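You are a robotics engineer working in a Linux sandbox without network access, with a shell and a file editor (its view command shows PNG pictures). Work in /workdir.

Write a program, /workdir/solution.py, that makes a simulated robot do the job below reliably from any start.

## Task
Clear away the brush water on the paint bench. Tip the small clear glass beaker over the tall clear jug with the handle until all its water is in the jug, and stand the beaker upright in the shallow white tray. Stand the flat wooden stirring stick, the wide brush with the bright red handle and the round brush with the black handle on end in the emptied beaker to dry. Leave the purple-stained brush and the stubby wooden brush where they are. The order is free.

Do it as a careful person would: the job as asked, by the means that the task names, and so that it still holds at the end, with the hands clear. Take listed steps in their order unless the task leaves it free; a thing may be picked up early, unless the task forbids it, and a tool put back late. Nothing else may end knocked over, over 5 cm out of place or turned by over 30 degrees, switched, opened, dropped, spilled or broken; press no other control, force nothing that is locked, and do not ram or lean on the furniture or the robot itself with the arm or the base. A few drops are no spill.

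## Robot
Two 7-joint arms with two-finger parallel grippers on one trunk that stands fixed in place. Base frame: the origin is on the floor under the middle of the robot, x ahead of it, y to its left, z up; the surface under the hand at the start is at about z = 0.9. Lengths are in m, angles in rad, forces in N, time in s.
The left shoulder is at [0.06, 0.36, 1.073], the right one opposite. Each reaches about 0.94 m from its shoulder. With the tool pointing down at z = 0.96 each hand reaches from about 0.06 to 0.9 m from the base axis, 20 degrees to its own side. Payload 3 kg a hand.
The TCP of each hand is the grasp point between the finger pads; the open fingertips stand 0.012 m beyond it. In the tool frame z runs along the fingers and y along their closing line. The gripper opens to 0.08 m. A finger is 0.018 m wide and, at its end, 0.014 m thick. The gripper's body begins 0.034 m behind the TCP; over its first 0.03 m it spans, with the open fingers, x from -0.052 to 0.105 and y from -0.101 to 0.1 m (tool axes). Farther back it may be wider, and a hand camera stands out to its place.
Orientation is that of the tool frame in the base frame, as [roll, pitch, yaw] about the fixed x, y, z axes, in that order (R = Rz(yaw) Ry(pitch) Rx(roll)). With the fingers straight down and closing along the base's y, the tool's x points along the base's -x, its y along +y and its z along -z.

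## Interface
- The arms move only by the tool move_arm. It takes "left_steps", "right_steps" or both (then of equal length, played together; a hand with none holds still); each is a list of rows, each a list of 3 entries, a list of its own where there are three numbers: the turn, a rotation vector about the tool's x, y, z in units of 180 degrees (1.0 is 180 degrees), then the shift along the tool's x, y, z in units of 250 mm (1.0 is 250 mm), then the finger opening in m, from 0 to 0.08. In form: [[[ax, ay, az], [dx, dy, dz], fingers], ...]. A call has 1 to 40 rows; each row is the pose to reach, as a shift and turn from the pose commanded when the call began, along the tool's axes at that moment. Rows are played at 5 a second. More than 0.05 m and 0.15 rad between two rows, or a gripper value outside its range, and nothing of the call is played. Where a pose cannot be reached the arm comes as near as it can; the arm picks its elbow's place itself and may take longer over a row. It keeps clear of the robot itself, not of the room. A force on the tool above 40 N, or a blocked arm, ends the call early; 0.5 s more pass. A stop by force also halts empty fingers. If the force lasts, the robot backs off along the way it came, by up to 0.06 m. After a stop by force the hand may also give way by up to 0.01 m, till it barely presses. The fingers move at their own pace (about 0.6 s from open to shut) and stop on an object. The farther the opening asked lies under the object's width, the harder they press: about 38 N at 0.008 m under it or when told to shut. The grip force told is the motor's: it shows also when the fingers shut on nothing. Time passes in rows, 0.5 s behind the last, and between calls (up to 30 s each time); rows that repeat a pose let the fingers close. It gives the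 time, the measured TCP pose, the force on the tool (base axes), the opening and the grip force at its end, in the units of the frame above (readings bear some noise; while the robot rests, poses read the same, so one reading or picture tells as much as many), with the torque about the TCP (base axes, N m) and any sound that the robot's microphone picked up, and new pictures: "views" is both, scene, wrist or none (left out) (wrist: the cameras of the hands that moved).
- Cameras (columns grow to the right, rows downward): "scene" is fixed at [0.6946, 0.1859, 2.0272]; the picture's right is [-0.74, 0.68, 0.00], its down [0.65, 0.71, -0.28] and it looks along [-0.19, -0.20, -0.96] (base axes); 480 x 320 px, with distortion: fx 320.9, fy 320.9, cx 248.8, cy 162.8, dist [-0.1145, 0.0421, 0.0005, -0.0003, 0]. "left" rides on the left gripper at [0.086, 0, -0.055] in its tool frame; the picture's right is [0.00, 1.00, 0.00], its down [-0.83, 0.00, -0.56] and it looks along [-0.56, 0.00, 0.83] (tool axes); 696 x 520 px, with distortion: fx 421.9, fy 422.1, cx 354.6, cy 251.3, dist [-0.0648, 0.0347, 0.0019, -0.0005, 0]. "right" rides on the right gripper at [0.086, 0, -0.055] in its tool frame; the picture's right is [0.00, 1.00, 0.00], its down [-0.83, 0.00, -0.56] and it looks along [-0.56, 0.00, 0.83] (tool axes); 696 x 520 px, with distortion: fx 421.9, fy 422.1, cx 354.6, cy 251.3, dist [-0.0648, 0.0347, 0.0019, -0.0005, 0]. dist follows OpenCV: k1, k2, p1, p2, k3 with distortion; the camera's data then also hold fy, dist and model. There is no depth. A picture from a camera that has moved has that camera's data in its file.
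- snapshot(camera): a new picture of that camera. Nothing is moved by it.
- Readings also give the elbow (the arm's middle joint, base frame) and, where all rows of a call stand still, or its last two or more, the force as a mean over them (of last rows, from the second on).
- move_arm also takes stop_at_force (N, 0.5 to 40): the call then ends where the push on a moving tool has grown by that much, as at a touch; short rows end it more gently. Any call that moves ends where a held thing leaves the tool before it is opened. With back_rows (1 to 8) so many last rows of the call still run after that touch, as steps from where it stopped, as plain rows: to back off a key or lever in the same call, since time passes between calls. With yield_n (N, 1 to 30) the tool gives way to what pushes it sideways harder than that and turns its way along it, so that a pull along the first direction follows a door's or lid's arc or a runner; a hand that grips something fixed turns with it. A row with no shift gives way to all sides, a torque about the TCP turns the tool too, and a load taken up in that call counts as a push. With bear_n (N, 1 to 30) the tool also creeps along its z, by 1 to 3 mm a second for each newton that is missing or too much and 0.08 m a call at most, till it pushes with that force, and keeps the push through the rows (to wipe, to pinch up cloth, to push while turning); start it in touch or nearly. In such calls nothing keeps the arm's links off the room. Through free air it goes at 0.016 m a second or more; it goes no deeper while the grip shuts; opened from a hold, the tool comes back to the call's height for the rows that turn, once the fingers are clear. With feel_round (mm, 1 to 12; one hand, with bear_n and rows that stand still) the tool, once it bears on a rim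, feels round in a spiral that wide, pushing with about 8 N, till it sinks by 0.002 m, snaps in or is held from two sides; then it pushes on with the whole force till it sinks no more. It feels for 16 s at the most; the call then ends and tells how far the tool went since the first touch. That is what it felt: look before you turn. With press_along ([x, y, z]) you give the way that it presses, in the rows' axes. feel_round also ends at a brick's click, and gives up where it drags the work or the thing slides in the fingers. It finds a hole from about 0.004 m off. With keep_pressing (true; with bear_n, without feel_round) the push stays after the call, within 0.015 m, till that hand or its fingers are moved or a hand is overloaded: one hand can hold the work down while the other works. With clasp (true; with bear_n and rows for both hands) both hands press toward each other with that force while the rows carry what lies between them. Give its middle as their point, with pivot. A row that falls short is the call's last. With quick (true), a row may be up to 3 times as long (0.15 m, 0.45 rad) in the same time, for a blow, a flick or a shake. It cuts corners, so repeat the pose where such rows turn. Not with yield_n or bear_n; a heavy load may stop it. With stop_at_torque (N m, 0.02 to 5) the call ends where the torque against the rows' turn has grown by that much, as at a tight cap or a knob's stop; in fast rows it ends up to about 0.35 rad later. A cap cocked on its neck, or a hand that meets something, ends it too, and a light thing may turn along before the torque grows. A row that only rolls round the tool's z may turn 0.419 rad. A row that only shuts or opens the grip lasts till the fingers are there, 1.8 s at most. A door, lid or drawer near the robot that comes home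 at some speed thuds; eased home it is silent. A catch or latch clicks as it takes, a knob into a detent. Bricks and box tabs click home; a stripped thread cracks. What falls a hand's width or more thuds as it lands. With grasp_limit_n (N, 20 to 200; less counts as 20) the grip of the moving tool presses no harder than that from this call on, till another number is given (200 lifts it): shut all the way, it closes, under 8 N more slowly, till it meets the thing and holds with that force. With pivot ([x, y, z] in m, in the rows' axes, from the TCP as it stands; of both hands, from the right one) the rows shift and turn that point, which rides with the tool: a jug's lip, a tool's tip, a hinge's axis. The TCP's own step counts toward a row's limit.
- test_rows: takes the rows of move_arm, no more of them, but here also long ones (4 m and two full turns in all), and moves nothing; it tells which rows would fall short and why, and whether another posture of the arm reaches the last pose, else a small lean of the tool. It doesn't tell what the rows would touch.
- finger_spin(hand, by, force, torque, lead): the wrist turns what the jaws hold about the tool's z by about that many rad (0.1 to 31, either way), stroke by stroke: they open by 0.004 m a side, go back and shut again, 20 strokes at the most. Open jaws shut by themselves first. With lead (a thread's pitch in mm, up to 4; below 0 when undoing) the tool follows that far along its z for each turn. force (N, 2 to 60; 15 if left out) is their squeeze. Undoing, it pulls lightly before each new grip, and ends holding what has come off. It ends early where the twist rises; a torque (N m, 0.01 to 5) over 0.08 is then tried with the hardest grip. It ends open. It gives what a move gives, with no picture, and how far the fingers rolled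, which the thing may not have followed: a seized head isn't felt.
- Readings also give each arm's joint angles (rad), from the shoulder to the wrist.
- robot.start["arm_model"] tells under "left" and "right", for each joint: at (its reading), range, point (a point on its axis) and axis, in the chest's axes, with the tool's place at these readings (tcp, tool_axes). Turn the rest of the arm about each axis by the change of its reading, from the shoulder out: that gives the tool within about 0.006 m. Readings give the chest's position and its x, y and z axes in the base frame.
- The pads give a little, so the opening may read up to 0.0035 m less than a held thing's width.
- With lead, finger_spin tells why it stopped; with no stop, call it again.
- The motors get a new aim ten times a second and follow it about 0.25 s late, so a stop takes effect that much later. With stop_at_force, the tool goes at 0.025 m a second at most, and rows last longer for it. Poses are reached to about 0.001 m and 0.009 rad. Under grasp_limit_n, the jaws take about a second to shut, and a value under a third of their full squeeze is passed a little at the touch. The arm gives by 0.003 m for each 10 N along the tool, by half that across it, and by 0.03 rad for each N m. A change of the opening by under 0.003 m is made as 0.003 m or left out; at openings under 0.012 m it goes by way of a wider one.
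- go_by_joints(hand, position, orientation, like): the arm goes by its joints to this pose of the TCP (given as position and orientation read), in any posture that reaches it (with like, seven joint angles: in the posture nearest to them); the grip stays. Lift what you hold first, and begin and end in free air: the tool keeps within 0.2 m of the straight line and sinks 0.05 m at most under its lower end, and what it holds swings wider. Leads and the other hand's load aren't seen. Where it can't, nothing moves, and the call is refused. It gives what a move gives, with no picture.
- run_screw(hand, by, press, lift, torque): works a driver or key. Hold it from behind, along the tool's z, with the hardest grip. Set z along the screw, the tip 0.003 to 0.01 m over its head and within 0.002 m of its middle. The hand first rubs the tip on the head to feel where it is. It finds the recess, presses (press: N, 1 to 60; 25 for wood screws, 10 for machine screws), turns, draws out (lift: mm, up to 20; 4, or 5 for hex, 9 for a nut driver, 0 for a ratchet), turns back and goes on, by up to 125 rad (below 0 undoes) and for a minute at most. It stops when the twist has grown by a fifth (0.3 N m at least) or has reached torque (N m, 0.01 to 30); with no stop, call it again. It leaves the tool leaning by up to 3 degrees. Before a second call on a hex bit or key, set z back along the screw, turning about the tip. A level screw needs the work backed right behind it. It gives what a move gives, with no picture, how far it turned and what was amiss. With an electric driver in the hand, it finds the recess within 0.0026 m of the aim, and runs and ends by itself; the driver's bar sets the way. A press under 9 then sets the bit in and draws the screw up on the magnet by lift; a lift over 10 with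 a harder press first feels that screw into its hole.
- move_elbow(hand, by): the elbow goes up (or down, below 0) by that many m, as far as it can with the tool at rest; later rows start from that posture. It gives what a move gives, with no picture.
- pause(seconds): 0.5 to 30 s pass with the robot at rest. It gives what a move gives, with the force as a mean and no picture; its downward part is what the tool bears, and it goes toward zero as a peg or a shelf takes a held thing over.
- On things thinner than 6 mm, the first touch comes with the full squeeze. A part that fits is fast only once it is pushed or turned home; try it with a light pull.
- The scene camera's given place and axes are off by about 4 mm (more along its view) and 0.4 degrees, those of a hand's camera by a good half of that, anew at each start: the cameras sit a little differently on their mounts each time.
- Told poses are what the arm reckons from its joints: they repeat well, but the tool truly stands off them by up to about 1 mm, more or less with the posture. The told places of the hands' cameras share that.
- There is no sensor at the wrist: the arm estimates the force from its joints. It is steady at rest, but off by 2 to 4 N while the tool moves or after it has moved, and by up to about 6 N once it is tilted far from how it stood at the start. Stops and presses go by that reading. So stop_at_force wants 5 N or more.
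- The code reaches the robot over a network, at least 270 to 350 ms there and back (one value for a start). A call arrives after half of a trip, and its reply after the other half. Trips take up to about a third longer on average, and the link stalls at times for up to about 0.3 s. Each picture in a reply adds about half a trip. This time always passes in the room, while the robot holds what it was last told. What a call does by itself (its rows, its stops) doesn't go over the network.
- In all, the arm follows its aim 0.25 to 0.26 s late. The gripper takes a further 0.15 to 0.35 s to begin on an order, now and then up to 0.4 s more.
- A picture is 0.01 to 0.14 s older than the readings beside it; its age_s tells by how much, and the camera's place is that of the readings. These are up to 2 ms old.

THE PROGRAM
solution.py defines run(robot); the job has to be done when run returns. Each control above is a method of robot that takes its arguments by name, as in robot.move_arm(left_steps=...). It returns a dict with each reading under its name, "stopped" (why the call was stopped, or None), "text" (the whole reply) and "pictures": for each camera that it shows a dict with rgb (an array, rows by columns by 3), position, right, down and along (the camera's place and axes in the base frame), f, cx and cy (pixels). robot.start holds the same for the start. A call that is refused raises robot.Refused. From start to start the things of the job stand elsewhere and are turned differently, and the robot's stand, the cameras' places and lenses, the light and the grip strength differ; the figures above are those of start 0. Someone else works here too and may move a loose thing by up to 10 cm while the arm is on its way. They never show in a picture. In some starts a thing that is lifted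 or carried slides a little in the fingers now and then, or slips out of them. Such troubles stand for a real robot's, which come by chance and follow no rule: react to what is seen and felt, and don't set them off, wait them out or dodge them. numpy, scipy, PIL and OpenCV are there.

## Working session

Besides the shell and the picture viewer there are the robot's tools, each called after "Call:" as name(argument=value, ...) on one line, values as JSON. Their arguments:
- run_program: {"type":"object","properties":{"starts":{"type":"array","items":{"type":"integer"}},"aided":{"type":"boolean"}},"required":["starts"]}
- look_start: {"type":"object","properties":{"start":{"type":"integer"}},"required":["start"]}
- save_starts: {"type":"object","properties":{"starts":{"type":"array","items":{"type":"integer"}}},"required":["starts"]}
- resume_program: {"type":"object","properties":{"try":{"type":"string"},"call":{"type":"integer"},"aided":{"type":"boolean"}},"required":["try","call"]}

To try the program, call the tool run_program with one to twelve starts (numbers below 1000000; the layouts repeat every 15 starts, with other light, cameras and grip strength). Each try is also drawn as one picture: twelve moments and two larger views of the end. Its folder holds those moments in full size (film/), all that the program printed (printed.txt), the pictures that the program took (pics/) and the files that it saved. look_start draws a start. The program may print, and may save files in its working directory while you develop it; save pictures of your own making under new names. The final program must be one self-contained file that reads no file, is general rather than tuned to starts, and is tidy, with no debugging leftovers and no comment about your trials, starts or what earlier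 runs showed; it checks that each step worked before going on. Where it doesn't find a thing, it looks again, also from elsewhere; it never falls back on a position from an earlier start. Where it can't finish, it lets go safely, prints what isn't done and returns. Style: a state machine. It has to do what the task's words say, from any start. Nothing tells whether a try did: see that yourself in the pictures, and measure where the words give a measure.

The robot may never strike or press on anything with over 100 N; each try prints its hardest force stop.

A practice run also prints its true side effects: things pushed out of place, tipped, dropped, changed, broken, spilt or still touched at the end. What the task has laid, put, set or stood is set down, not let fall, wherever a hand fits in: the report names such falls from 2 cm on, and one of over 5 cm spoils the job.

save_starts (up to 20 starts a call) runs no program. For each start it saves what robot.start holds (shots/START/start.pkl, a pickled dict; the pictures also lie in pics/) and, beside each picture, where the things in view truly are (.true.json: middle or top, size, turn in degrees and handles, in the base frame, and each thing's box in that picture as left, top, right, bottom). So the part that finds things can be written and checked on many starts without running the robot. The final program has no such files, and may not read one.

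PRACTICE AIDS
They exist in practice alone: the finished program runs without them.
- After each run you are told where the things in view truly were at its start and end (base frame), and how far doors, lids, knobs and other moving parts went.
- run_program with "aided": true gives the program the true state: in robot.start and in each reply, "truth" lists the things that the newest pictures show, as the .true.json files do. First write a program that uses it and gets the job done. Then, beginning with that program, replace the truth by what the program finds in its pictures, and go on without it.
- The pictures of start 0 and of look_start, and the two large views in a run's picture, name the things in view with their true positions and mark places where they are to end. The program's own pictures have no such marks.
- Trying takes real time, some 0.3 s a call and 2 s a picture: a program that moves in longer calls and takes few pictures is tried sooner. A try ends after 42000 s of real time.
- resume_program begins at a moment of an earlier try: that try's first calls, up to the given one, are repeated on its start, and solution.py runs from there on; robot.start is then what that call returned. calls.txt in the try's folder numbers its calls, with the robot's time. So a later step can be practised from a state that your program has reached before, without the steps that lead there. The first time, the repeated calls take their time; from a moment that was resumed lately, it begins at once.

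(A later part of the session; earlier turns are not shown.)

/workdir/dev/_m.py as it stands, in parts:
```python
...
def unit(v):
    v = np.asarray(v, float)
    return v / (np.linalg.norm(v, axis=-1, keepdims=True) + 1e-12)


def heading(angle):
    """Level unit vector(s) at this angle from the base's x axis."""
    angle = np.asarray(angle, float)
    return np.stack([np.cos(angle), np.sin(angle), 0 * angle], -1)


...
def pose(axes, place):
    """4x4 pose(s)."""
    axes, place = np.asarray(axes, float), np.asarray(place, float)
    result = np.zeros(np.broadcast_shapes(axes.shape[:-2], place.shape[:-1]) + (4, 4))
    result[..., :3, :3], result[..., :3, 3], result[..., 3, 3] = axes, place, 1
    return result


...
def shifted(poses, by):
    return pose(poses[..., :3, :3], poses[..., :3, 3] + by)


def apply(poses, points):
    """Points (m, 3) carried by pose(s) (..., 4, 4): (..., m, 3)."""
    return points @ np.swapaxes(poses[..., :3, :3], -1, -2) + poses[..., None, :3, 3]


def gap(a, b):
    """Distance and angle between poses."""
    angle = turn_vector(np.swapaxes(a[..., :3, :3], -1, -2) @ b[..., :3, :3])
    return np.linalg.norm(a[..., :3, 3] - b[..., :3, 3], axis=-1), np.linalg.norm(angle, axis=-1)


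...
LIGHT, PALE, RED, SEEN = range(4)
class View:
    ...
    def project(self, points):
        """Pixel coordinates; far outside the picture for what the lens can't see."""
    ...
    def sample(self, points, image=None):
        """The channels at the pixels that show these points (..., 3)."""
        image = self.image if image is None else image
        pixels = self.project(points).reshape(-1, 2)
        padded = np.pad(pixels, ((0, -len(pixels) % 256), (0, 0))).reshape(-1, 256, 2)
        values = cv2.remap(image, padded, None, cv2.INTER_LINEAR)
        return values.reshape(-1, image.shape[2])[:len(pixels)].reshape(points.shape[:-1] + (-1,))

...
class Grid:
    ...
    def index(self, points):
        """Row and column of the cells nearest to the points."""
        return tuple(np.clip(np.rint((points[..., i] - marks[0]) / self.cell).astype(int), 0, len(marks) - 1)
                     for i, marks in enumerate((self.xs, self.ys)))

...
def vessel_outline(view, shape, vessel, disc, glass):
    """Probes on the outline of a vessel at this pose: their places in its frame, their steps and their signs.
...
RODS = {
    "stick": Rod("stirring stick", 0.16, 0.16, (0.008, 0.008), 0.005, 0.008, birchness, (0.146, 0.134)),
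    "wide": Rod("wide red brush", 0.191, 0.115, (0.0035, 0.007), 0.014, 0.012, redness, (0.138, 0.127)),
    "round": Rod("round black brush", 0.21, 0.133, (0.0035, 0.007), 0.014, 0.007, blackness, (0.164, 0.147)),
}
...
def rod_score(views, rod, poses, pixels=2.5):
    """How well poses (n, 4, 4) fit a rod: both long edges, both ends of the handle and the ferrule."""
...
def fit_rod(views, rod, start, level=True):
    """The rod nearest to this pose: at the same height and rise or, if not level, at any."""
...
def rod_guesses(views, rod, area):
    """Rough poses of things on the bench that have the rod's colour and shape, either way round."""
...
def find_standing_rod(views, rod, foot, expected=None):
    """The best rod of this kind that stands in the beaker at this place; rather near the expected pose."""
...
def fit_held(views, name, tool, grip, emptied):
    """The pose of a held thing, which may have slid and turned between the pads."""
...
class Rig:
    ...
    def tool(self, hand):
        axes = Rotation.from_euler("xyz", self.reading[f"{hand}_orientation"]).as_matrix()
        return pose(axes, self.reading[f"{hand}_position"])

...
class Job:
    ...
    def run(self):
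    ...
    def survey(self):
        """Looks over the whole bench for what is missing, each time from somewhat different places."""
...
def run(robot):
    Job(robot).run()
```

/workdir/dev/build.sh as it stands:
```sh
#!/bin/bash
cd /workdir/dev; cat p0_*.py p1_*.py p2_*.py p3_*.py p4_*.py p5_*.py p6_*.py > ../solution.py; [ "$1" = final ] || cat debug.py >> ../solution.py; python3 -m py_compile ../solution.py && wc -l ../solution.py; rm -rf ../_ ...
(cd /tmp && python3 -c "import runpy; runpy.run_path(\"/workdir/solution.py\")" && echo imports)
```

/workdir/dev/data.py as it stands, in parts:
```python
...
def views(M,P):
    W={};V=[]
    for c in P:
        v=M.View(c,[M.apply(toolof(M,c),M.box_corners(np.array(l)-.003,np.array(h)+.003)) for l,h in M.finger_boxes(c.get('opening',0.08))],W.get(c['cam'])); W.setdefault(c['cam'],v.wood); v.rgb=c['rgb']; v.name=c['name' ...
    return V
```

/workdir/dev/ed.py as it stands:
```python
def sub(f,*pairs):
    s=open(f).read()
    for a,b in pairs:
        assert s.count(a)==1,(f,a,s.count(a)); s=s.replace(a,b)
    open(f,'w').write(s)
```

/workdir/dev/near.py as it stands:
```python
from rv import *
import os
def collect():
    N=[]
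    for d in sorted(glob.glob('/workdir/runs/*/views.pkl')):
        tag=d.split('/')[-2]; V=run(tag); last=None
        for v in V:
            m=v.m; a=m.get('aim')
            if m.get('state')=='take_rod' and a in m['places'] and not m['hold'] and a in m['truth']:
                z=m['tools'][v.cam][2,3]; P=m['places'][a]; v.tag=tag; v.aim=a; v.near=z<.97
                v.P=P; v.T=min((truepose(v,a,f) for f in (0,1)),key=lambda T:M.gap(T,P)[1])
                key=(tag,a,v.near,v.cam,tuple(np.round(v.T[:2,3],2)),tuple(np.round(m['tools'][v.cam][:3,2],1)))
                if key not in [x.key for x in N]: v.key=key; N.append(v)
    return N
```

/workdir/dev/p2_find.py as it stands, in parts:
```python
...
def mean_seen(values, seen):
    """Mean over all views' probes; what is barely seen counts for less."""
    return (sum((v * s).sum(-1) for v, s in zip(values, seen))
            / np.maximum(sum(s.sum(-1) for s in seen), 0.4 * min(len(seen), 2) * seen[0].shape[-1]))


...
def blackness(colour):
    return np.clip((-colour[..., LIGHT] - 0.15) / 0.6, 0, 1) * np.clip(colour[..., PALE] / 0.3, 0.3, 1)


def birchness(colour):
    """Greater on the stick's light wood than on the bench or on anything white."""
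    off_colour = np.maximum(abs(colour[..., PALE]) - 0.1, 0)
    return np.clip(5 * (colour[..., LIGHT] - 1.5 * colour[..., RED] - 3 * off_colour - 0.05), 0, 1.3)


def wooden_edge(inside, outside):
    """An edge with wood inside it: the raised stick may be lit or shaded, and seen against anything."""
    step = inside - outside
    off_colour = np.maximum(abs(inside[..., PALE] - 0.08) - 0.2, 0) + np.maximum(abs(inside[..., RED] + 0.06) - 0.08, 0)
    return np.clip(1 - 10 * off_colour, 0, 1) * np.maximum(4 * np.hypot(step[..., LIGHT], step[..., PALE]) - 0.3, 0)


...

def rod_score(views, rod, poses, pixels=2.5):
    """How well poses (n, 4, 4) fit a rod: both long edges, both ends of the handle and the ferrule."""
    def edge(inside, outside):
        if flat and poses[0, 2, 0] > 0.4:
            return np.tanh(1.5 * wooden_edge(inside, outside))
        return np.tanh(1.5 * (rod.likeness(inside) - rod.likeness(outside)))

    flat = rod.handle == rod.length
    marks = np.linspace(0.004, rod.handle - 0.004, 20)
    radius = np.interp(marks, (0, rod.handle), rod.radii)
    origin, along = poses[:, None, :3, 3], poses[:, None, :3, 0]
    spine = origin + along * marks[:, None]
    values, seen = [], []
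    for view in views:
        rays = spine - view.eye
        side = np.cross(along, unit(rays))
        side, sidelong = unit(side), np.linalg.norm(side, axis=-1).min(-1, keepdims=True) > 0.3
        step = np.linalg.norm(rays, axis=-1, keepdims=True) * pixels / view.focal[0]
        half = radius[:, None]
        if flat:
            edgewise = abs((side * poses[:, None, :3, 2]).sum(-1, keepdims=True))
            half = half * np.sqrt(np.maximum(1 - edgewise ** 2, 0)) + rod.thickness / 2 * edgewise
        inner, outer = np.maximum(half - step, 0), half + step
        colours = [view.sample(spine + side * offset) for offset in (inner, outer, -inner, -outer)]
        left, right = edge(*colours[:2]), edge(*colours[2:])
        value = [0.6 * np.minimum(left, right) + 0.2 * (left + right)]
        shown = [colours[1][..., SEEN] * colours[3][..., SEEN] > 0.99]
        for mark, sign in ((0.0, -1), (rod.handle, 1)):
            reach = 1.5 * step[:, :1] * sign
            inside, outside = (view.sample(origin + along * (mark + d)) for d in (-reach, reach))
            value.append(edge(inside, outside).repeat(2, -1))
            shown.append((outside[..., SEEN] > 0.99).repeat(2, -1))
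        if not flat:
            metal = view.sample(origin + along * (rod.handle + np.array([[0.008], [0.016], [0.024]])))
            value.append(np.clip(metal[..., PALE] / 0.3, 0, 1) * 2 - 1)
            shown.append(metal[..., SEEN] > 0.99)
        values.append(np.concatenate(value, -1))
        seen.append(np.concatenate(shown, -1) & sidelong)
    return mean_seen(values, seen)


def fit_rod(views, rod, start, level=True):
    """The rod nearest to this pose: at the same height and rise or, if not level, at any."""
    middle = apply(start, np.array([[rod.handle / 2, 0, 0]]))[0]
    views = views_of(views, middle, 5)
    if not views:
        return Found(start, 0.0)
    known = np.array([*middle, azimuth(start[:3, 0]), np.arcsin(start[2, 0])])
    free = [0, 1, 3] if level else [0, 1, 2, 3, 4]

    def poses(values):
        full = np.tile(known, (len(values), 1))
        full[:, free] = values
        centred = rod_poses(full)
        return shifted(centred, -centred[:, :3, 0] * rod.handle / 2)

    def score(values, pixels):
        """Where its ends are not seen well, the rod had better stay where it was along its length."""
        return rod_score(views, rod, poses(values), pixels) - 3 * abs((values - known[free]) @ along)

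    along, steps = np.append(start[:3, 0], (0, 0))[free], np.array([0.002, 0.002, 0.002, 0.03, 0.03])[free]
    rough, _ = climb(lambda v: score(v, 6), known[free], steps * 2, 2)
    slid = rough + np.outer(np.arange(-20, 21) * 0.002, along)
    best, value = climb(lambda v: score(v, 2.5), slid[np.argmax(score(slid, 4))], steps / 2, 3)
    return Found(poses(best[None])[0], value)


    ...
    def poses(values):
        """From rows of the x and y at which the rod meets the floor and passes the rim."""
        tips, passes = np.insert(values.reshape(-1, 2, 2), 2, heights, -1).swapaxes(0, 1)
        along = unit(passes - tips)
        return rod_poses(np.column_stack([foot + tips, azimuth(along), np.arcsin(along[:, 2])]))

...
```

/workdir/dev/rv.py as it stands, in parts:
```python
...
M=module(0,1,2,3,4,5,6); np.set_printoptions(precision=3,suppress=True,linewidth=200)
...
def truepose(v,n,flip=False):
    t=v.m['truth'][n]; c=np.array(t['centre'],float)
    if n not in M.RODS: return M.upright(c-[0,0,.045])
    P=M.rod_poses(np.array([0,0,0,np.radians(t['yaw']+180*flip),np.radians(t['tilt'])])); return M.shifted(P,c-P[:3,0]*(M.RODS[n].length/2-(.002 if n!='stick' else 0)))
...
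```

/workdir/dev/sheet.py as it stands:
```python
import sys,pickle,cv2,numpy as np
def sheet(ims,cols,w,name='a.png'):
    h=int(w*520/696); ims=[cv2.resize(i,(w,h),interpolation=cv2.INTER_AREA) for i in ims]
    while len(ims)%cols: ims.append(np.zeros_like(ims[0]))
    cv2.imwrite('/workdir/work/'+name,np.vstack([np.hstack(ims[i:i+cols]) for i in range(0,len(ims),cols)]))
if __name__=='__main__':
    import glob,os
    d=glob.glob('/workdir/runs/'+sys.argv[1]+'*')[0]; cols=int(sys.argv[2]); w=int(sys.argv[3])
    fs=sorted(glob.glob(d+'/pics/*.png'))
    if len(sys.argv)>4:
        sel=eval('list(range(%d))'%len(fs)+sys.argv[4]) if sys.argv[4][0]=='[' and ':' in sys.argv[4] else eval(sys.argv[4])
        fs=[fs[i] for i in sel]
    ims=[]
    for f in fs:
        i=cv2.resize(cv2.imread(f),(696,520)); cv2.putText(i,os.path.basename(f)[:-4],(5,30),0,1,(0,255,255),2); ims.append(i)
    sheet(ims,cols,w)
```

```bash
cd /workdir/dev; cat > ev.py <<'E'
# evaluation of the rod fits on all stored views: python3 ev.py near|survey|held|standing
from near import *
import sys,time
def err(P,T,n):
    L=M.RODS[n].length; g=np.array([[M.RODS[n].grips[0],0,0]]); e=(M.apply(P,g)-M.apply(T,g))[0]@T[:3,:3]
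    return f'{e[0]*1000:5.0f} {e[1]*1000:3.0f} {np.degrees(np.arccos(min(1,P[:3,0]@T[:3,0]))):2.0f}'
def true_like(v,n,P): return min((truepose(v,n,f) for f in (0,1)),key=lambda T:-T[:3,0]@P[:3,0])
if 'near' in sys.argv:
    N=collect(); N.sort(key=lambda v:(v.aim,v.near))
    for v in N:
        n=v.aim; rod=M.RODS[n]; f=M.fit_rod([v],rod,v.P); o=f'{n:5} {"near" if v.near else "off "} {v.tag[-2:]} {v.n:2} {f.score:.2f} {err(f.pose,v.T,n)} (start {err(v.P,v.T,n)}) | '
        if v.near:
            for d in ((.025,0),(-.025,0),(.05,0),(-.05,0),(.09,0),(-.09,0),(0,.02),(0,-.03),(.05,.05)):
                S=M.shifted(v.T,v.T[:3,:2]@d); f=M.fit_rod([v],rod,S); o+=f'{f.score:5.2f}/{M.gap(f.pose,S)[0]*1000:2.0f} '
        print(o,flush=True)
if 'survey' in sys.argv:
    k=int(sys.argv[-1]); items=[*range(15,30),'011_start31','011_start35','011_start36','011_start40','011_start44'][k::2]
    for s in items:
        if type(s) is int: P,T=survey(s); V=views(M,P)
        else:
            V=run(s)[:10]; t=V[-1].m['truth']; T={n:(np.array(t[n]['centre'][:2]),np.radians(t[n]['yaw'])) for n in M.RODS}
        o=f'{str(s)[-2:]} '
        for n,r in M.RODS.items():
            good,bad=[(0,0,0)],[(0,0)]
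            for g in M.rod_guesses(V,r,M.AREA):
                f=M.fit_rod(V,r,g); c=M.apply(f.pose,np.array([[r.length/2,0,0]]))[0]; u=M.heading(T[n][1]); e=c[:2]-T[n][0]; d=f.pose[:3,0]@u
                if np.hypot(*e)<.015 and (abs(d) if n=='stick' else d)>.98: good.append((f.score,e@u[:2],e[1]*u[0]-e[0]*u[1]))
                else: bad.append((f.score,np.hypot(*e)))
            g,b=max(good),max(bad); o+=f'| {n} {g[0]:.2f} {g[1]*1000:3.0f} {g[2]*1000:3.0f} false {b[0]:.2f} @{b[1]*100:3.0f} '
        print(o,flush=True)
if 'held' in sys.argv or 'standing' in sys.argv:
    for d in sorted(glob.glob('/workdir/runs/01*/views.pkl')):
        tag=d.split('/')[-2]; V=run(tag)
        for a,b in zip(V,V[1:]):
            m=b.m
            if a.m['state']!=m['state'] or a.m['t']<m['t']-1.5 or a.cam==b.cam: continue
            if 'held' in sys.argv and m['state']=='stand_rod' and m['hold']:
                h,n,g=m['hold']; tool=m['tools'][h]; P=tool@np.linalg.inv(g); T=true_like(b,n,P); f=M.fit_held([a,b],n,tool,g,True)
                o=f'held {n:5} {tag[-2:]} {a.n} {f.score:.2f} {err(f.pose,T,n)} (start {err(P,T,n)}) single {[round(float(M.rod_score([v],M.RODS[n],f.pose[None])[0]),2) for v in (a,b)]} | '
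                for dx in (-.07,-.04,-.02,.02,.04,.07):
                    g2=M.shifted(g,np.array([dx,0,0])); f=M.fit_held([a,b],n,tool,g2,True); o+=f'{f.score:5.2f}/{err(f.pose,T,n)} '
                print(o,flush=True)
            if 'standing' in sys.argv and m['state']=='inspect' and 'beaker' in m['places']:
                foot=np.array(m['truth']['beaker']['centre'])-(0,0,.045); o=f'standing {tag[-2:]} {a.n} '
                for n in M.RODS:
                    P=m['places'].get(n); up=P is not None and P[2,0]>.6
                    f=M.find_standing_rod([a,b],M.RODS[n],foot,P if up else None)
                    o+=f'| {n} {"in " if up else "out"} {f.score:.2f} '+(err(f.pose,true_like(b,n,f.pose),n) if up else ' '*12)
                print(o,flush=True)
E
export OMP_NUM_THREADS=1; (python3 ev.py near held standing > /tmp/e0.txt; ) & (sleep 3; python3 ev.py survey 0 > /tmp/s0.txt; python3 ev.py survey 1 >> /tmp/s0.txt) ; wait; cat /tmp/e0.txt /tmp/s0.txt
```

```text
round off  t0 34 0.88    -3  -0  1 (start    -4   2  1) | 
round off  31 34 0.75    -3   0  0 (start    -2  -0  0) | 
round off  35 34 0.83     1   1  1 (start    -1   4  0) | 
round off  36 43 0.87    -4   1  0 (start    -1   1  0) | 
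round off  36 45 0.31   -23 113  1 (start   -12 123  9) | 
round off  40 34 0.89     0   2  0 (start     0   0  1) | 
round off  44 36 0.87    -4  -2  1 (start    -2  -2  1) | 
round near 31 35 0.22    12  -0  0 (start    -3   0  0) |  0.22/12  0.16/32  0.09/ 0  0.00/ 0 -0.00/ 7  0.00/ 0  0.00/ 4  0.00/ 8 -0.00/14 
round near 35 35 0.23    16   1  0 (start     1   1  1) |  0.24/ 4  0.16/35  0.09/ 3  0.00/ 0  0.16/ 8  0.00/ 0  0.00/ 0  0.00/ 4  0.18/16 
round near 36 44 0.43     8   1  0 (start    -4   1  0) |  0.45/10  0.36/40  0.24/17  0.00/ 0  0.15/12  0.00/ 0  0.00/ 4  0.00/ 8  0.20/42 
round near 40 35 0.91     1   2  0 (start     0   2  0) |  0.84/24  0.72/19  0.62/43  0.54/31  0.12/ 3  0.00/ 0  0.01/ 6 -0.05/20  0.04/ 4 
round near 44 37 0.39     5  -2  1 (start    -4  -2  1) |  0.43/10  0.33/30  0.36/35  0.00/ 0  0.16/ 7  0.00/ 0  0.00/ 4  0.00/ 8  0.21/40 
stick off  t0 20 0.65     2  -1  0 (start     3   1  0) | 
stick off  t0 10 0.67     2  -1  0 (start     3   1  0) | 
stick off  t0 55 0.10  -387 -100 64 (start  -379 -91 64) | 
stick off  31 22 0.74    -1  -2  0 (start     1   1  0) | 
stick off  35 22 0.44    -3  -2  0 (start    -1  -2  0) | 
stick off  36 22 0.59    -2   1  0 (start    -2   2  0) | 
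stick off  36 24 0.15   -50   1  0 (start   -78   0  0) | 
stick off  36 25 0.44     4   1  0 (start     2   1  0) | 
stick off  40 22 0.69    -1  -0  0 (start     2  -0  0) | 
stick off  44 22 0.71    -3   2  0 (start    -1   1  1) | 
stick off  44 24 0.66     1   3  0 (start    -2   1  0) | 
stick near t0 21 0.50    -1  -2  0 (start     2  -1  0) |  0.45/27  0.55/11  0.31/44  0.71/14  0.11/33  0.62/23  0.23/10  0.08/ 9  0.13/33 
stick near t0 11 0.51    -2  -2  0 (start     2  -1  0) |  0.46/25  0.60/40  0.38/52  0.71/12  0.16/14  0.65/24  0.05/24  0.08/ 6  0.08/32 
stick near 31 23 0.60    -6  -1  0 (start    -1  -2  0) |  0.62/27  0.71/ 6  0.35/ 4  0.65/26  0.29/17  0.68/17  0.32/12  0.10/ 7  0.00/ 0 
stick near 35 23 0.39    -4  -2  0 (start    -3  -2  0) |  0.36/ 8  0.34/22  0.41/ 3  0.14/34  0.31/28  0.13/ 5  0.00/ 2  0.12/ 8  0.00/ 0 
stick near 36 23 0.33   -78   0  0 (start   -77   1  0) |  0.42/31  0.53/20  0.00/ 0  0.45/45  0.00/ 0  0.28/10  0.09/ 0  0.00/ 0  0.00/ 0 
stick near 40 23 0.52    -2  -0  1 (start    -1  -0  0) |  0.48/29  0.58/ 6  0.30/38  0.60/19  0.16/10  0.60/21  0.27/11  0.09/14  0.00/ 0 
stick near 44 23 0.56    -3   2  0 (start    -3   2  0) |  0.50/28  0.52/20  0.36/ 6  0.52/ 4  0.41/ 3  0.48/ 6  0.11/ 4  0.06/16  0.04/13 
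stick near 44 25 0.48     2   4  1 (start     1   3  0) |  0.45/18  0.41/27  0.49/ 7  0.22/35  0.00/ 0  0.10/ 9  0.49/18  0.07/ 5 -0.00/ 7 
wide  off  t0 26 0.92    -2  -2  0 (start    -2  -1  0) | 
wide  off  31 28 0.87    -6  -3  0 (start    -0  -1  0) | 
wide  off  35 28 0.91     1  -4  0 (start     2  -4  0) | 
wide  off  36 35 0.91     1  -1  0 (start    -1  -3  1) | 
wide  off  36 37 0.80     2   0  0 (start     7   0  0) | 
wide  off  40 28 0.85    -5  -0  0 (start     1   0  0) | 
wide  off  44 30 0.91    -1   3  0 (start    -2   1  0) | 
wide  near t0 27 0.86    -2  -1  0 (start    -9  -1  0) |  0.80/26  0.81/24  0.13/18  0.57/34  0.08/ 4  0.00/ 0 -0.05/22 -0.05/17  0.00/ 0 
wide  near 31 29 0.56   -13  -2  0 (start    -6  -3  0) |  0.47/38  0.55/10  0.33/32  0.48/37  0.12/ 3  0.00/ 0 -0.06/23 -0.06/20  0.23/13 
wide  near 35 29 0.92     0  -3  0 (start     1  -4  0) |  0.85/25  0.85/24  0.57/31  0.10/31  0.14/ 4  0.00/ 0 -0.04/13 -0.04/18  0.00/ 0 
wide  near 36 36 0.80     6  -1  1 (start     1  -1  0) |  0.76/19  0.73/31  0.69/44  0.52/43 -0.00/ 3  0.00/ 0  0.00/ 0  0.01/16  0.00/ 0 
wide  near 36 38 0.60     6   1  0 (start     2   0  0) |  0.56/18  0.52/31  0.47/37  0.24/40  0.19/40  0.00/ 0  0.27/ 4 -0.04/12  0.27/ 2 
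wide  near 40 29 0.64    -3   0  0 (start    -5  -0  0) |  0.56/ 7  0.58/21  0.49/38  0.46/40  0.03/ 3  0.00/ 0  0.34/16  0.15/17 -0.10/13 
wide  near 44 31 0.92    -1   3  1 (start    -1   3  0) |  0.85/24  0.85/24  0.50/30  0.13/30  0.14/ 6  0.00/ 0  0.01/20  0.13/14  0.04/ 6 
held stick t0 12 0.53     2   0  3 (start     3   0  0) single [0.19, 0.78] |  0.02/   70   0  8  0.35/   39   0  2  0.52/    2   0  3  0.06/  -52  -0 18  0.08/  -51  -0 15  0.06/  -61  -0 18 
held wide  t0 28 0.79    -1  -0  1 (start    -9  -0  0) single [0.88, 0.84] |  0.40/   36  -0  2  0.73/   10  -0  0  0.83/   -1  -0  1  0.64/   -1  -0  1  0.50/   -6  -1  0  0.01/  -67  -0 19 
held wide  t0 30 0.79    -6  -0  0 (start    -6  -0  0) single [0.77, 0.81] |  0.56/   30  -0 24  0.73/   -1  -0  1  0.77/   -1  -0  1  0.63/   -6  -0  1  0.47/   -6  -0  1 -0.07/  -67  -1 24 
held stick 31 24 0.58    -1  -0  2 (start    -6  -0  0) single [0.21, 0.92] |  0.07/   57   0  9  0.05/   34   0 26  0.60/   -0  -0  2  0.45/  -26  -0  1 -0.00/  -59  -0 15  0.30/  -97  -1  1 
standing 31 26 | stick in  0.65     2   2  1| wide out 0.11             | round out 0.17             
held wide  31 30 0.08   -12   0  1 (start   -12   0  1) single [0.0, 0.16] |  0.14/   22   4  9  0.17/   20   3 10  0.15/   -1   0  1  0.07/  -34   0  2  0.05/  -51  -0  2  0.01/  -82   0  0 
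standing 31 32 | stick in  0.61     0  -3  1| wide in  0.58    -1  -0  3| round out 0.21             
held stick 35 24 0.75    -1   0  1 (start     5   0  0) single [0.0, 0.83] |  0.45/   56   0  1  0.56/   37   0  2  0.72/   -1   0  1  0.80/   -9   0  1  0.07/  -35   0 20 -0.07/  -48   0 33 
standing 35 26 | stick in  0.63     4  -1  1| wide out 0.11             | round out 0.15             
held wide  35 30 0.51    -4   1  1 (start     0  -0  0) single [0.26, 0.82] |  0.11/   62  -3  9  0.39/   25  -0  4  0.48/   -3   1  0  0.40/   -4   1  1  0.24/   -7   1  1  0.03/  -99  -1  1 
standing 35 32 | stick in  0.49     0  -3  1| wide in  0.47    -5  -2  1| round out 0.10             
held wide  36 39 0.74    -3   0  1 (start     7   0  0) single [0.0, 0.82] |  0.35/   47  -0  0  0.47/   36  -0  0  0.70/   -1   0  1  0.68/   -3   0  1  0.53/   -3   0  1  0.14/  -90   1 18 
standing 36 41 | stick out 0.26             | wide in  0.56    -3   1  1| round out 0.20             
held stick 40 24 0.59    -4   1  0 (start    -2   1  0) single [0.0, 0.82] |  0.22/   60   1  1  0.39/   36   1  0  0.63/   -4   1  3  0.15/  -33   1 11  0.12/  -33   1 10  0.02/  -65   0 34 
standing 40 26 | stick in  0.69    -0   0  1| wide out 0.14             | round out 0.15             
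held wide  40 30 0.72    -4  -0  4 (start    -3   0  3) single [0.0, 0.87] |  0.35/   33   1  5  0.63/    1   1  5  0.70/   -0  -1  4  0.63/  -23  -2  3  0.49/  -27  -1  3  0.15/  -42  -1  3 
standing 40 32 | stick in  0.65     1  -2  1| wide in  0.50    -3  -5  3| round out 0.21             
held round 40 36 0.58     2  -1  0 (start     2  -1  0) single [0.28, 0.83] |  0.45/   49  -1  0  0.55/   25  -1  0  0.54/    2  -0  0  0.48/  -16  -0  0  0.49/  -38  -0  0  0.30/  -64  -0  0 
standing 40 38 | stick in  0.61     2   2  1| wide in  0.22    -4   3  4| round in  0.51    -2   2  1
held stick 44 26 0.78     0  -0  1 (start    -2   0  0) single [0.0, 0.81] |  0.52/   54   0  1  0.64/   31   0  1  0.58/   22   0  1  0.66/  -23  -0  0  0.53/  -47  -0  0  0.37/  -71  -0  1 
standing 44 28 | stick in  0.62    -1   2  2| wide out 0.11             | round out 0.14             
held wide  44 32 0.62    -2  -1  2 (start    -1  -0  1) single [0.35, 0.88] |  0.35/   31   1  6  0.41/   18   0  4  0.59/   -1  -1  1  0.47/   -2  -1  2  0.32/   -1  -1  1  0.07/  -88  -3 10 
standing 44 34 | stick in  0.69    -1   3  2| wide in  0.48    -3   2  3| round out 0.14             
held round 44 38 0.37     4  -0  2 (start     5  -0  0) single [0.0, 0.54] |  0.28/   41   3  6  0.34/   27  -0  2  0.38/   -5  -2  0  0.33/  -15  -0  2  0.31/  -36  -1  1  0.23/  -65 -14 32 
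standing 44 40 | stick in  0.48    -4  -9  7| wide in  0.43    -5  -7  7| round in  0.45    -1   0  1
15 | stick 0.66  -1  -1 false 0.27 @ 30 | wide 0.79  -1  -0 false 0.37 @  8 | round 0.88   1  -2 false 0.55 @  8 
17 | stick 0.70  -3  -2 false 0.22 @ 21 | wide 0.89  -1   1 false 0.50 @  8 | round 0.82  -1   1 false 0.42 @  8 
19 | stick 0.58  -0   2 false 0.31 @ 31 | wide 0.75   0  -0 false 0.45 @  8 | round 0.87   4   1 false 0.47 @  7 
21 | stick 0.58   1  -1 false 0.32 @ 63 | wide 0.85   1   3 false 0.48 @  8 | round 0.88   3   1 false 0.51 @  7 
23 | stick 0.58   1  -1 false 0.26 @ 20 | wide 0.89  -0  -2 false 0.46 @  8 | round 0.89   1  -3 false 0.52 @  8 
25 | stick 0.60   1   2 false 0.22 @ 22 | wide 0.70   1  -1 false 0.35 @  8 | round 0.84   1  -2 false 0.54 @  8 
27 | stick 0.84   0  -1 false 0.36 @ 30 | wide 0.91  -1   1 false 0.58 @  8 | round 0.80  -0  -1 false 0.44 @  8 
29 | stick 0.65   2   1 false 0.26 @ 32 | wide 0.90   1   1 false 0.48 @  7 | round 0.88   4   2 false 0.51 @  7 
35 | stick 0.51   1   2 false 0.25 @ 33 | wide 0.86   4  -4 false 0.64 @  7 | round 0.87   1   6 false 0.47 @  7 
40 | stick 0.75   2   0 false 0.27 @ 42 | wide 0.90   3   0 false 0.48 @  7 | round 0.88   2   1 false 0.68 @  7 
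16 | stick 0.75  -0  -0 false 0.20 @ 50 | wide 0.90   1   0 false 0.51 @  8 | round 0.85   1   1 false 0.52 @  8 
18 | stick 0.79   4  -1 false 0.28 @ 23 | wide 0.89   1  -2 false 0.49 @  7 | round 0.88   3  -1 false 0.53 @  7 
20 | stick 0.63   1   1 false 0.27 @ 34 | wide 0.86   3   1 false 0.65 @  7 | round 0.88  -1  -1 false 0.52 @  8 
22 | stick 0.66   1   1 false 0.29 @ 28 | wide 0.90   3   0 false 0.51 @  7 | round 0.82   3  -1 false 0.53 @  7 
24 | stick 0.69  -2   1 false 0.28 @ 37 | wide 0.91  -1  -1 false 0.51 @  8 | round 0.89   1  -2 false 0.52 @  8 
26 | stick 0.72   3   3 false 0.30 @ 27 | wide 0.87   2   0 false 0.42 @  7 | round 0.84   2   0 false 0.61 @  7 
28 | stick 0.65  -1  -1 false 0.32 @ 36 | wide 0.88   3  -2 false 0.69 @  7 | round 0.88  -3   2 false 0.55 @  8 
31 | stick 0.83   1   1 false 0.30 @ 45 | wide 0.87   2  -0 false 0.43 @  7 | round 0.87   0  -0 false 0.50 @  8 
36 | stick 0.51   2  -2 false 0.18 @ 16 | wide 0.91   1  -2 false 0.66 @  7 | round 0.90   1   1 false 0.55 @  8 
44 | stick 0.60   1  -2 false 0.25 @ 28 | wide 0.88  -0   1 false 0.43 @  8 | round 0.88   0  -2 false 0.54 @  8 
```

```bash
cd /workdir/dev; python3 - <<'E'
import re
s=open('p2_find.py').read()
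a=s.index('def rod_score('); b=s.index('def fit_rod(')
new='''def rod_score(views, rod, poses, pixels=2.5):
    """How well poses (n, 4, 4) fit a rod: two long edges that stop at both ends of the handle, then the ferrule."""
    def edge(inside, outside):
        if flat and poses[0, 2, 0] > 0.4:
            return np.tanh(1.5 * wooden_edge(inside, outside))
        return np.tanh(1.5 * (rod.likeness(inside) - rod.likeness(outside)))

    flat = rod.handle == rod.length
    steps = np.array([0.002, 0.005, 0.009, 0.014, 0.02])
    marks = np.concatenate([steps, rod.handle - steps, np.linspace(0.025, rod.handle - 0.025, 10),
                            -steps, rod.handle + steps])
    radius = np.interp(marks, (0, rod.handle), rod.radii)[:, None]
    origin, along = poses[:, None, :3, 3], poses[:, None, :3, 0]
    spine = origin + along * marks[:, None]
    values, seen = [], []
    for view in views:
        rays = spine - view.eye
        side = np.cross(along, unit(rays))
        side, sidelong = unit(side), np.linalg.norm(side, axis=-1) > 0.3
        step = np.linalg.norm(rays, axis=-1, keepdims=True) * pixels / view.focal[0]
        half = radius
        if flat:
            edgewise = abs((side * poses[:, None, :3, 2]).sum(-1, keepdims=True))
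            half = half * np.sqrt(np.maximum(1 - edgewise ** 2, 0)) + rod.thickness / 2 * edgewise
        inner = np.maximum(half - step, 0)
        skin = spine + np.cross(along, side) * np.minimum(np.sqrt(half ** 2 - inner ** 2), rod.thickness / 2)
        insides, outsides = ([view.sample(points + side * offset * sign) for sign in (1, -1)]
                             for points, offset in ((skin, inner), (spine, half + step)))
        left, right = map(edge, insides, outsides)
        value = 0.6 * np.minimum(left, right) + 0.2 * (left + right)
        shown = sidelong & (np.prod([colour[..., SEEN] for colour in insides + outsides], 0) > 0.99)
        value[:, :10] -= np.maximum(value[:, 20:], 0) * shown[:, 20:]
        value, shown = value[:, :20], shown[:, :20]
        if not flat:
            metal = view.sample(origin + along * (rod.handle + np.array([[0.008], [0.016], [0.024]])))
            value = np.hstack([value, np.clip(metal[..., PALE] / 0.3, 0, 1) * 2 - 1])
            shown = np.hstack([shown, (metal[..., SEEN] > 0.99) & sidelong[:, -1:]])
        values.append(value)
        seen.append(shown)
    return mean_seen(values, seen)


'''
open('p2_find.py','w').write(s[:a]+new+s[b:])
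from ed import sub
sub('p2_find.py',('''    return np.clip((-colour[..., LIGHT] - 0.15) / 0.6, 0, 1) * np.clip(colour[..., PALE] / 0.3, 0.3, 1)
''','''    """Dark, or only rather dark but clearly grey, as the handle is where it has a sheen."""
    light, pale, red = colour[..., LIGHT], colour[..., PALE], colour[..., RED]
    dark = np.clip((-light - 0.15) / 0.6, 0, 1) * np.clip(pale / 0.3, 0.3, 1)
    return np.maximum(dark, np.clip((0.05 - light) / 0.35, 0, 1) * np.clip((pale - 0.2) / 0.25, 0, 1) * (red < 0))
'''),("- 3 * off_colour - 0.05), 0, 1.3)","- 3 * off_colour - 0.05), -0.5, 1.3)"))
E
export OMP_NUM_THREADS=1; (python3 ev.py near held standing > /tmp/e1.txt; ) & (sleep 3; python3 ev.py survey 0 > /tmp/s1.txt; python3 ev.py survey 1 >> /tmp/s1.txt) ; wait; cat /tmp/e1.txt /tmp/s1.txt
```

```text
round off  t0 34 0.87    -4   1  1 (start    -4   2  1) | 
round off  31 34 0.73     1   1  0 (start    -2  -0  0) | 
round off  35 34 0.76     6   0  1 (start    -1   4  0) | 
round off  36 43 0.87     1   1  0 (start    -1   1  0) | 
round off  36 45 0.34   -22 116  4 (start   -12 123  9) | 
round off  40 34 0.89    -0   2  0 (start     0   0  1) | 
round off  44 36 0.85    -0  -2  1 (start    -2  -2  1) | 
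round near 31 35 0.33    -2  -5  3 (start    -3   0  0) |  0.32/12  0.31/35  0.12/ 1  0.39/14  0.00/36  0.48/18 -0.02/15  0.22/19 -0.00/18 
round near 35 35 0.29    19  -2  1 (start     1   1  1) |  0.36/ 3  0.29/ 8  0.26/28  0.22/34  0.19/ 2  0.37/10  0.24/ 8 -0.01/10  0.25/18 
round near 36 44 0.48     1   2  0 (start    -4   1  0) |  0.51/13  0.42/22  0.18/19  0.33/46  0.19/15  0.40/10 -0.03/12 -0.03/23  0.19/30 
round near 40 35 0.87    -2   2  0 (start     0   2  0) |  0.80/26  0.79/22  0.60/39  0.41/20  0.08/ 3  0.00/ 0  0.01/ 4 -0.04/15  0.13/30 
round near 44 37 0.45     4  -1  1 (start    -4  -2  1) |  0.47/15  0.30/ 5  0.38/40  0.23/30  0.24/ 3  0.32/ 3 -0.03/15 -0.02/73  0.18/31 
stick off  t0 20 0.76     8  -1  0 (start     3   1  0) | 
stick off  t0 10 0.79     3  -1  0 (start     3   1  0) | 
stick off  t0 55 0.20  -369 -89 64 (start  -379 -91 64) | 
stick off  31 22 0.88     1  -2  0 (start     1   1  0) | 
stick off  35 22 0.71    -8  -2  0 (start    -1  -2  0) | 
stick off  36 22 0.75    -6   1  0 (start    -2   2  0) | 
stick off  36 24 0.13   -67  -4  5 (start   -78   0  0) | 
stick off  36 25 0.65     7   1  0 (start     2   1  0) | 
stick off  40 22 0.71    -5  -0  0 (start     2  -0  0) | 
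stick off  44 22 0.89    -1   3  0 (start    -1   1  1) | 
stick off  44 24 0.84     0   3  0 (start    -2   1  0) | 
stick near t0 21 0.53     1  -2  0 (start     2  -1  0) |  0.52/22  0.62/19  0.45/46  0.58/33  0.13/13  0.61/ 2  0.05/16  0.10/ 2  0.06/ 6 
stick near t0 11 0.50    -3  -2  0 (start     2  -1  0) |  0.51/25  0.67/27  0.43/50  0.65/26  0.15/ 3  0.68/ 2  0.05/12  0.06/ 4  0.05/ 0 
stick near 31 23 0.73   -28  -1  1 (start    -1  -2  0) |  0.70/25  0.69/ 8  0.58/48  0.76/ 6  0.25/ 1  0.72/ 5 -0.00/ 1  0.09/12  0.00/ 0 
stick near 35 23 0.61    -4  -2  1 (start    -3  -2  0) |  0.38/37  0.60/12  0.50/ 7  0.52/38  0.52/ 4  0.15/ 4  0.14/23  0.09/14  0.00/ 0 
stick near 36 23 0.35   -90   0  0 (start   -77   1  0) |  0.30/ 2  0.67/19  0.00/ 0  0.57/42  0.00/ 0  0.40/ 1  0.10/ 5  0.00/ 0  0.00/ 0 
stick near 40 23 0.54   -19   0  0 (start    -1  -0  0) |  0.52/32  0.56/28  0.43/41  0.55/26  0.16/32  0.61/11  0.05/ 2  0.12/13  0.00/ 0 
stick near 44 23 0.67    -1   2  0 (start    -3   2  0) |  0.38/ 4  0.43/38  0.38/42  0.49/24  0.19/11  0.55/21  0.06/17  0.07/13  0.04/ 3 
stick near 44 25 0.58     1   4  1 (start     1   3  0) |  0.50/29  0.53/25  0.57/40  0.33/31  0.72/ 7  0.09/42  0.10/ 7  0.06/11  0.00/ 0 
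wide  off  t0 26 0.92    -3  -1  0 (start    -2  -1  0) | 
wide  off  31 28 0.87    -1  -3  0 (start    -0  -1  0) | 
wide  off  35 28 0.91    -1  -4  0 (start     2  -4  0) | 
wide  off  36 35 0.92    -1  -1  1 (start    -1  -3  1) | 
wide  off  36 37 0.82     6   0  0 (start     7   0  0) | 
wide  off  40 28 0.83     1  -0  0 (start     1   0  0) | 
wide  off  44 30 0.92    -2   3  1 (start    -2   1  0) | 
wide  near t0 27 0.88    -4  -1  0 (start    -9  -1  0) |  0.80/28  0.83/21  0.16/24  0.72/43  0.10/ 5  0.00/ 0 -0.05/19 -0.05/19  0.00/ 0 
wide  near 31 29 0.47    -3  -2  0 (start    -6  -3  0) |  0.37/ 6  0.42/22  0.29/29  0.34/47  0.11/27 -0.15/22 -0.06/23 -0.06/20  0.28/ 9 
wide  near 35 29 0.89    -2  -3  0 (start     1  -4  0) |  0.75/19  0.83/23  0.75/52  0.13/31  0.03/11  0.00/ 0 -0.04/13 -0.04/18  0.00/ 0 
wide  near 36 36 0.78    -0  -1  1 (start     1  -1  0) |  0.70/23  0.70/25  0.60/43  0.50/44 -0.01/11  0.00/ 0  0.00/ 0  0.01/16  0.00/ 0 
wide  near 36 38 0.53    17   1  0 (start     2   0  0) |  0.54/ 2  0.45/42  0.37/17 -0.03/10  0.17/ 3  0.24/24  0.33/ 3 -0.04/12  0.31/ 7 
wide  near 40 29 0.58     6   0  0 (start    -5  -0  0) |  0.55/14  0.52/32  0.39/23 -0.02/12  0.06/ 8 -0.05/20  0.29/19  0.26/30 -0.07/34 
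wide  near 44 31 0.92    -1   3  1 (start    -1   3  0) |  0.84/28  0.85/23  0.72/48 -0.07/24  0.10/17  0.00/ 0  0.14/18  0.16/14  0.05/ 2 
held stick t0 12 0.43     1  -0  0 (start     3   0  0) single [0.0, 0.72] |  0.04/   71   0  7  0.37/   20   0  2  0.42/    5  -0  0 -0.04/  -27  -0 17  0.03/  -50  -0 15  0.40/  -76  -0  1 
held wide  t0 28 0.83    -4  -0  1 (start    -9  -0  0) single [0.86, 0.89] |  0.51/   25  -0  3  0.70/   14  -0  2  0.78/    9  -0  2  0.67/   -4  -0  1  0.52/   -4  -0  0  0.08/ -101  -1 10 
held wide  t0 30 0.78    -3  -0  1 (start    -6  -0  0) single [0.84, 0.78] |  0.64/   42  -0 20  0.69/    9  -0  1  0.78/   -3  -0  1  0.63/   -4  -0  1  0.47/   -3  -0  1  0.06/  -85  -1  8 
held stick 31 24 0.46    -6  -0  1 (start    -6  -0  0) single [0.0, 0.76] |  0.23/   40   0  7  0.43/   14  -0  3  0.55/    4  -0  0  0.31/  -26  -0  0  0.36/  -45  -0  0  0.43/  -90  -1  2 
standing 31 26 | stick in  0.54     1  -0  2| wide out 0.23             | round out 0.23             
held wide  31 30 0.19   -13   0  2 (start   -12   0  1) single [0.21, 0.19] |  0.16/   24   3  8  0.25/    3   2  4  0.28/    3   0  2  0.10/  -30   1  1  0.07/  -58  -0  1  0.04/  -81   2  0 
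standing 31 32 | stick in  0.52    -0  -4  2| wide in  0.52    -1   1  5| round out 0.23             
held stick 35 24 0.72    -1   0  1 (start     5   0  0) single [0.0, 0.87] |  0.42/   55   0  2  0.58/   31   0  0  0.53/   21   0  1  0.72/  -14   0  1  0.61/  -34   0  1  0.44/  -65   0  2 
standing 35 26 | stick in  0.53     3  -1  0| wide out 0.23             | round out 0.25             
held wide  35 30 0.47    -1   1  1 (start     0  -0  0) single [0.21, 0.79] |  0.33/   33  -2  6  0.40/   24  -0  3  0.46/    3   1  0  0.34/   -3   1  1  0.17/   -9   1  0  0.03/  -97  -2  2 
standing 35 32 | stick in  0.39     1  -2  1| wide in  0.48    -4  -2  1| round out 0.11             
held wide  36 39 0.64     0   0  2 (start     7   0  0) single [0.05, 0.76] |  0.43/   45   0  5  0.58/   30   0  3  0.55/   23   0  1  0.52/   -9   0  2  0.36/   -7   0  2  0.09/  -90   1 11 
standing 36 41 | stick out 0.29             | wide in  0.56    -3   0  1| round out 0.27             
held stick 40 24 0.06    -7   1 10 (start    -2   1  0) single [0.0, 0.13] |  0.02/   64   1 10  0.36/   33   1  3  0.03/   -7   1 10  0.05/  -32   1 12  0.43/  -41   1  0  0.50/  -72   0  0 
standing 40 26 | stick in  0.61     0   0  1| wide out 0.23             | round out 0.25             
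held wide  40 30 0.43     3  -2  4 (start    -3   0  3) single [-0.27, 0.86] |  0.28/   41   8 11  0.51/   13   4  9  0.50/    7   3  8  0.42/  -25  -2  2  0.32/  -29  -2  2 -0.04/  -74  -0  6 
standing 40 32 | stick in  0.56     2  -4  1| wide in  0.48    -3  -4  3| round out 0.18             
held round 40 36 0.53     2  -1  1 (start     2  -1  0) single [0.22, 0.79] |  0.36/   40   2  3  0.50/   20  -1  1  0.54/   22  -1  0  0.51/  -17  -0  0  0.36/  -26   0  1  0.32/  -68   0  1 
standing 40 38 | stick in  0.55     2   2  0| wide in  0.15    -5  -8  2| round in  0.46    -1   3  4
held stick 44 26 0.59     1  -0  0 (start    -2   0  0) single [0.0, 0.71] |  0.25/   56   0  6  0.57/    4  -0  0  0.49/    9   0  1  0.55/  -22  -0  2  0.34/  -71  -0  4  0.36/  -71  -0  4 
standing 44 28 | stick in  0.49    -1   2  2| wide out 0.23             | round out 0.23             
held wide  44 32 0.55     0  -1  1 (start    -1  -0  1) single [0.25, 0.89] |  0.39/   33   1  6  0.45/   23   1  5  0.54/    1  -1  1  0.43/   -6  -1  1  0.28/   -6  -1  1  0.09/  -88  -3 11 
standing 44 34 | stick in  0.59    -1   3  1| wide in  0.45    -3   2  3| round out 0.16             
held round 44 38 0.49    -3  -0  2 (start     5  -0  0) single [0.33, 0.49] |  0.20/   87   4  9  0.41/   15  -0  2  0.47/   -2  -1  0  0.43/  -15  -1  1  0.38/  -34  -1  1  0.23/  -49  -1  1 
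standing 44 40 | stick in  0.46    -5  -4  5| wide in  0.44    -5  -8  6| round in  0.49    -1  -1  1
15 | stick 0.74   1  -1 false 0.37 @ 33 | wide 0.75   0  -0 false 0.26 @  8 | round 0.84   0  -2 false 0.45 @  8 
17 | stick 0.80  -3  -2 false 0.38 @ 35 | wide 0.85  -3   1 false 0.39 @  8 | round 0.78  -1   1 false 0.50 @ 57 
19 | stick 0.54  -2  -1 false 0.40 @ 41 | wide 0.72   1  -0 false 0.36 @  8 | round 0.85   4  -1 false 0.39 @ 30 
21 | stick 0.58  -0  -0 false 0.47 @ 62 | wide 0.83  -1   3 false 0.35 @  7 | round 0.84   5   1 false 0.59 @ 32 
23 | stick 0.47   1  -1 false 0.40 @ 21 | wide 0.88   0  -2 false 0.34 @  7 | round 0.85   2  -4 false 0.49 @ 60 
25 | stick 0.50   0   1 false 0.35 @ 34 | wide 0.64   1  -1 false 0.24 @  7 | round 0.80   2  -2 false 0.46 @  7 
27 | stick 0.88  -1  -1 false 0.49 @ 30 | wide 0.88  -1  -0 false 0.47 @  8 | round 0.82   3  -1 false 0.45 @ 36 
29 | stick 0.58   0   0 false 0.36 @ 43 | wide 0.87   1   1 false 0.34 @  7 | round 0.85   5   3 false 0.57 @ 34 
35 | stick 0.53   1   2 false 0.31 @ 66 | wide 0.83   4  -4 false 0.53 @  7 | round 0.83   3   5 false 0.51 @ 52 
40 | stick 0.79   3   0 false 0.37 @ 34 | wide 0.87   3   0 false 0.33 @  7 | round 0.82   4   3 false 0.58 @  7 
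16 | stick 0.83   2   0 false 0.36 @ 53 | wide 0.88   1   0 false 0.38 @  7 | round 0.78  -0   1 false 0.42 @ 68 
18 | stick 0.89   4  -1 false 0.38 @ 38 | wide 0.88  -1  -2 false 0.36 @  7 | round 0.85   3  -2 false 0.39 @  7 
20 | stick 0.75   1   2 false 0.29 @ 65 | wide 0.84   2   1 false 0.56 @  7 | round 0.85  -1  -1 false 0.39 @  8 
22 | stick 0.57  -0   0 false 0.36 @ 65 | wide 0.86   4   0 false 0.39 @  7 | round 0.78   5   0 false 0.41 @  7 
24 | stick 0.71  -2   1 false 0.38 @ 37 | wide 0.89  -0  -0 false 0.37 @  8 | round 0.86   3  -3 false 0.47 @ 52 
26 | stick 0.71   3   2 false 0.42 @ 27 | wide 0.85   2  -0 false 0.29 @  7 | round 0.70   1   0 false 0.44 @  7 
28 | stick 0.71  -1  -1 false 0.36 @ 59 | wide 0.85   2  -2 false 0.60 @  7 | round 0.87  -2  -0 false 0.48 @  8 
31 | stick 0.88   2   1 false 0.41 @ 53 | wide 0.86   2  -0 false 0.30 @  7 | round 0.81   1  -0 false 0.60 @ 46 
36 | stick 0.47   2  -2 false 0.39 @ 40 | wide 0.91  -1  -2 false 0.55 @  8 | round 0.88   3   2 false 0.54 @ 17 
44 | stick 0.59   2  -1 false 0.35 @ 42 | wide 0.86   1   1 false 0.31 @  7 | round 0.85   1  -2 false 0.56 @ 34 
```

```bash
cd /workdir/dev; diff <(cat bak1/p2_find.py) p2_find.py | head -20; cp p2_find.py /tmp/p2_variant.py; cp bak1/p2_find.py p2_find.py; ./build.sh; diff ../solution.py ../runs/011_start44/solution.py && echo same-as-run-011
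```

```text
225c225,228
<     return np.clip((-colour[..., LIGHT] - 0.15) / 0.6, 0, 1) * np.clip(colour[..., PALE] / 0.3, 0.3, 1)
---
>     """Dark, or only rather dark but clearly grey, as the handle is where it has a sheen."""
>     light, pale, red = colour[..., LIGHT], colour[..., PALE], colour[..., RED]
>     dark = np.clip((-light - 0.15) / 0.6, 0, 1) * np.clip(pale / 0.3, 0.3, 1)
>     return np.maximum(dark, np.clip((0.05 - light) / 0.35, 0, 1) * np.clip((pale - 0.2) / 0.25, 0, 1) * (red < 0))
231c234
<     return np.clip(5 * (colour[..., LIGHT] - 1.5 * colour[..., RED] - 3 * off_colour - 0.05), 0, 1.3)
---
>     return np.clip(5 * (colour[..., LIGHT] - 1.5 * colour[..., RED] - 3 * off_colour - 0.05), -0.5, 1.3)
258c261
<     """How well poses (n, 4, 4) fit a rod: both long edges, both ends of the handle and the ferrule."""
---
>     """How well poses (n, 4, 4) fit a rod: two long edges that stop at both ends of the handle, then the ferrule."""
265,266c268,271
<     marks = np.linspace(0.004, rod.handle - 0.004, 20)
<     radius = np.interp(marks, (0, rod.handle), rod.radii)
---
>     steps = np.array([0.002, 0.005, 0.009, 0.014, 0.02])
1884 ../solution.py
imports
same-as-run-011
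```

```bash
cd /workdir/dev; cat > t23.py <<'E'
from rv import *
def outline(v,P,col,im):
    pl,st,sg=M.vessel_outline(v,M.BEAKER,P,0,True)
    for p in v.project(M.apply(P,pl[sg!=0])): cv2.circle(im,tuple(np.round(p).astype(int)),2,col,-1)
ims=[]
for tag in ('011_start35','011_start44','011_start31'):
    V=run(tag)
    for n in (10,11):
        v=V[n]; im=v.rgb[...,::-1].copy(); outline(v,truepose(v,'beaker'),(0,255,0),im); outline(v,V[11].m['places']['beaker'],(255,0,255),im); ims.append(im)
sheet([ims[i] for i in (0,2,4,1,3,5)],3,660)
E
python3 t23.py; grep -h "beaker \[1[01]\]" ../runs/01*/log.txt ../runs/008*/log.txt
```

```text
  38.3    1m   refit beaker [10] 0.72 at 0.912,-0.304,0.945 tilt 0 err [-1.9  1.4  0. ] T yaw -39.0 tilt 0
  40.6    1m   refit beaker [11] 0.56 at 0.913,-0.304,0.945 tilt 0 err [-1.1  0.6  0. ] T yaw -39.0 tilt 0
  40.6    1m   seek beaker [11] 0.56 at 0.913,-0.304,0.945 tilt 0 err [-0.9  0.9  0. ] T yaw -39.0 tilt 0
  46.0    2m   refit beaker [10] 0.37 at 0.682,-0.239,0.945 tilt 0 err [ 2.3 -4.1  0. ] T yaw -97.0 tilt 0
  46.0    2m   seek beaker [10] 0.52 at 0.674,-0.233,0.945 tilt 0 err [-6.5  2.1  0. ] T yaw -97.0 tilt 0
  48.4    2m   refit beaker [11] 0.44 at 0.671,-0.229,0.945 tilt 0 err [-9.5  6.3  0. ] T yaw -97.0 tilt 0
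  48.4    2m   seek beaker [11] None
  45.1    2m   refit beaker [10] 0.81 at 0.813,-0.304,0.945 tilt 0 err [-0.2 -2.4  0. ] T yaw -170.0 tilt 0
  47.6    2m   refit beaker [11] 0.37 at 0.810,-0.302,0.945 tilt 0 err [-3.2  0.3  0. ] T yaw -170.0 tilt 0
  47.6    2m   seek beaker [11] None
  45.3    2m   refit beaker [10] 0.89 at 0.787,-0.233,0.945 tilt 0 err [ 0.5 -0.1  0. ] T yaw 104.0 tilt 0
  47.7    2m   refit beaker [11] 0.78 at 0.787,-0.233,0.945 tilt 0 err [ 1.3 -0.1  0. ] T yaw 104.0 tilt 0
  45.0    2m   refit beaker [10] 0.70 at 0.667,-0.130,0.945 tilt 0 err [ 0.3 -2.4  0. ] T yaw -66.0 tilt 0
  47.3    2m   refit beaker [11] 0.51 at 0.668,-0.130,0.945 tilt 0 err [ 1.  -2.4  0. ] T yaw -66.0 tilt 0
  47.3    2m   seek beaker [11] 0.51 at 0.668,-0.130,0.945 tilt 0 err [ 0.9 -2.5  0. ] T yaw -66.0 tilt 0
  43.0   refit beaker [10] 0.74 at 0.701,-0.271,0.945 tilt 0 err [-4.  -1.4  0. ] T yaw 8.0 tilt 0
  45.7   refit beaker [11] 0.59 at 0.701,-0.271,0.945 tilt 0 err [-3.6 -1.4  0. ] T yaw 8.0 tilt 0
  45.7   seek beaker [11] 0.59 at 0.701,-0.271,0.945 tilt 0 err [-3.7 -1.1  0. ] T yaw 8.0 tilt 0
```

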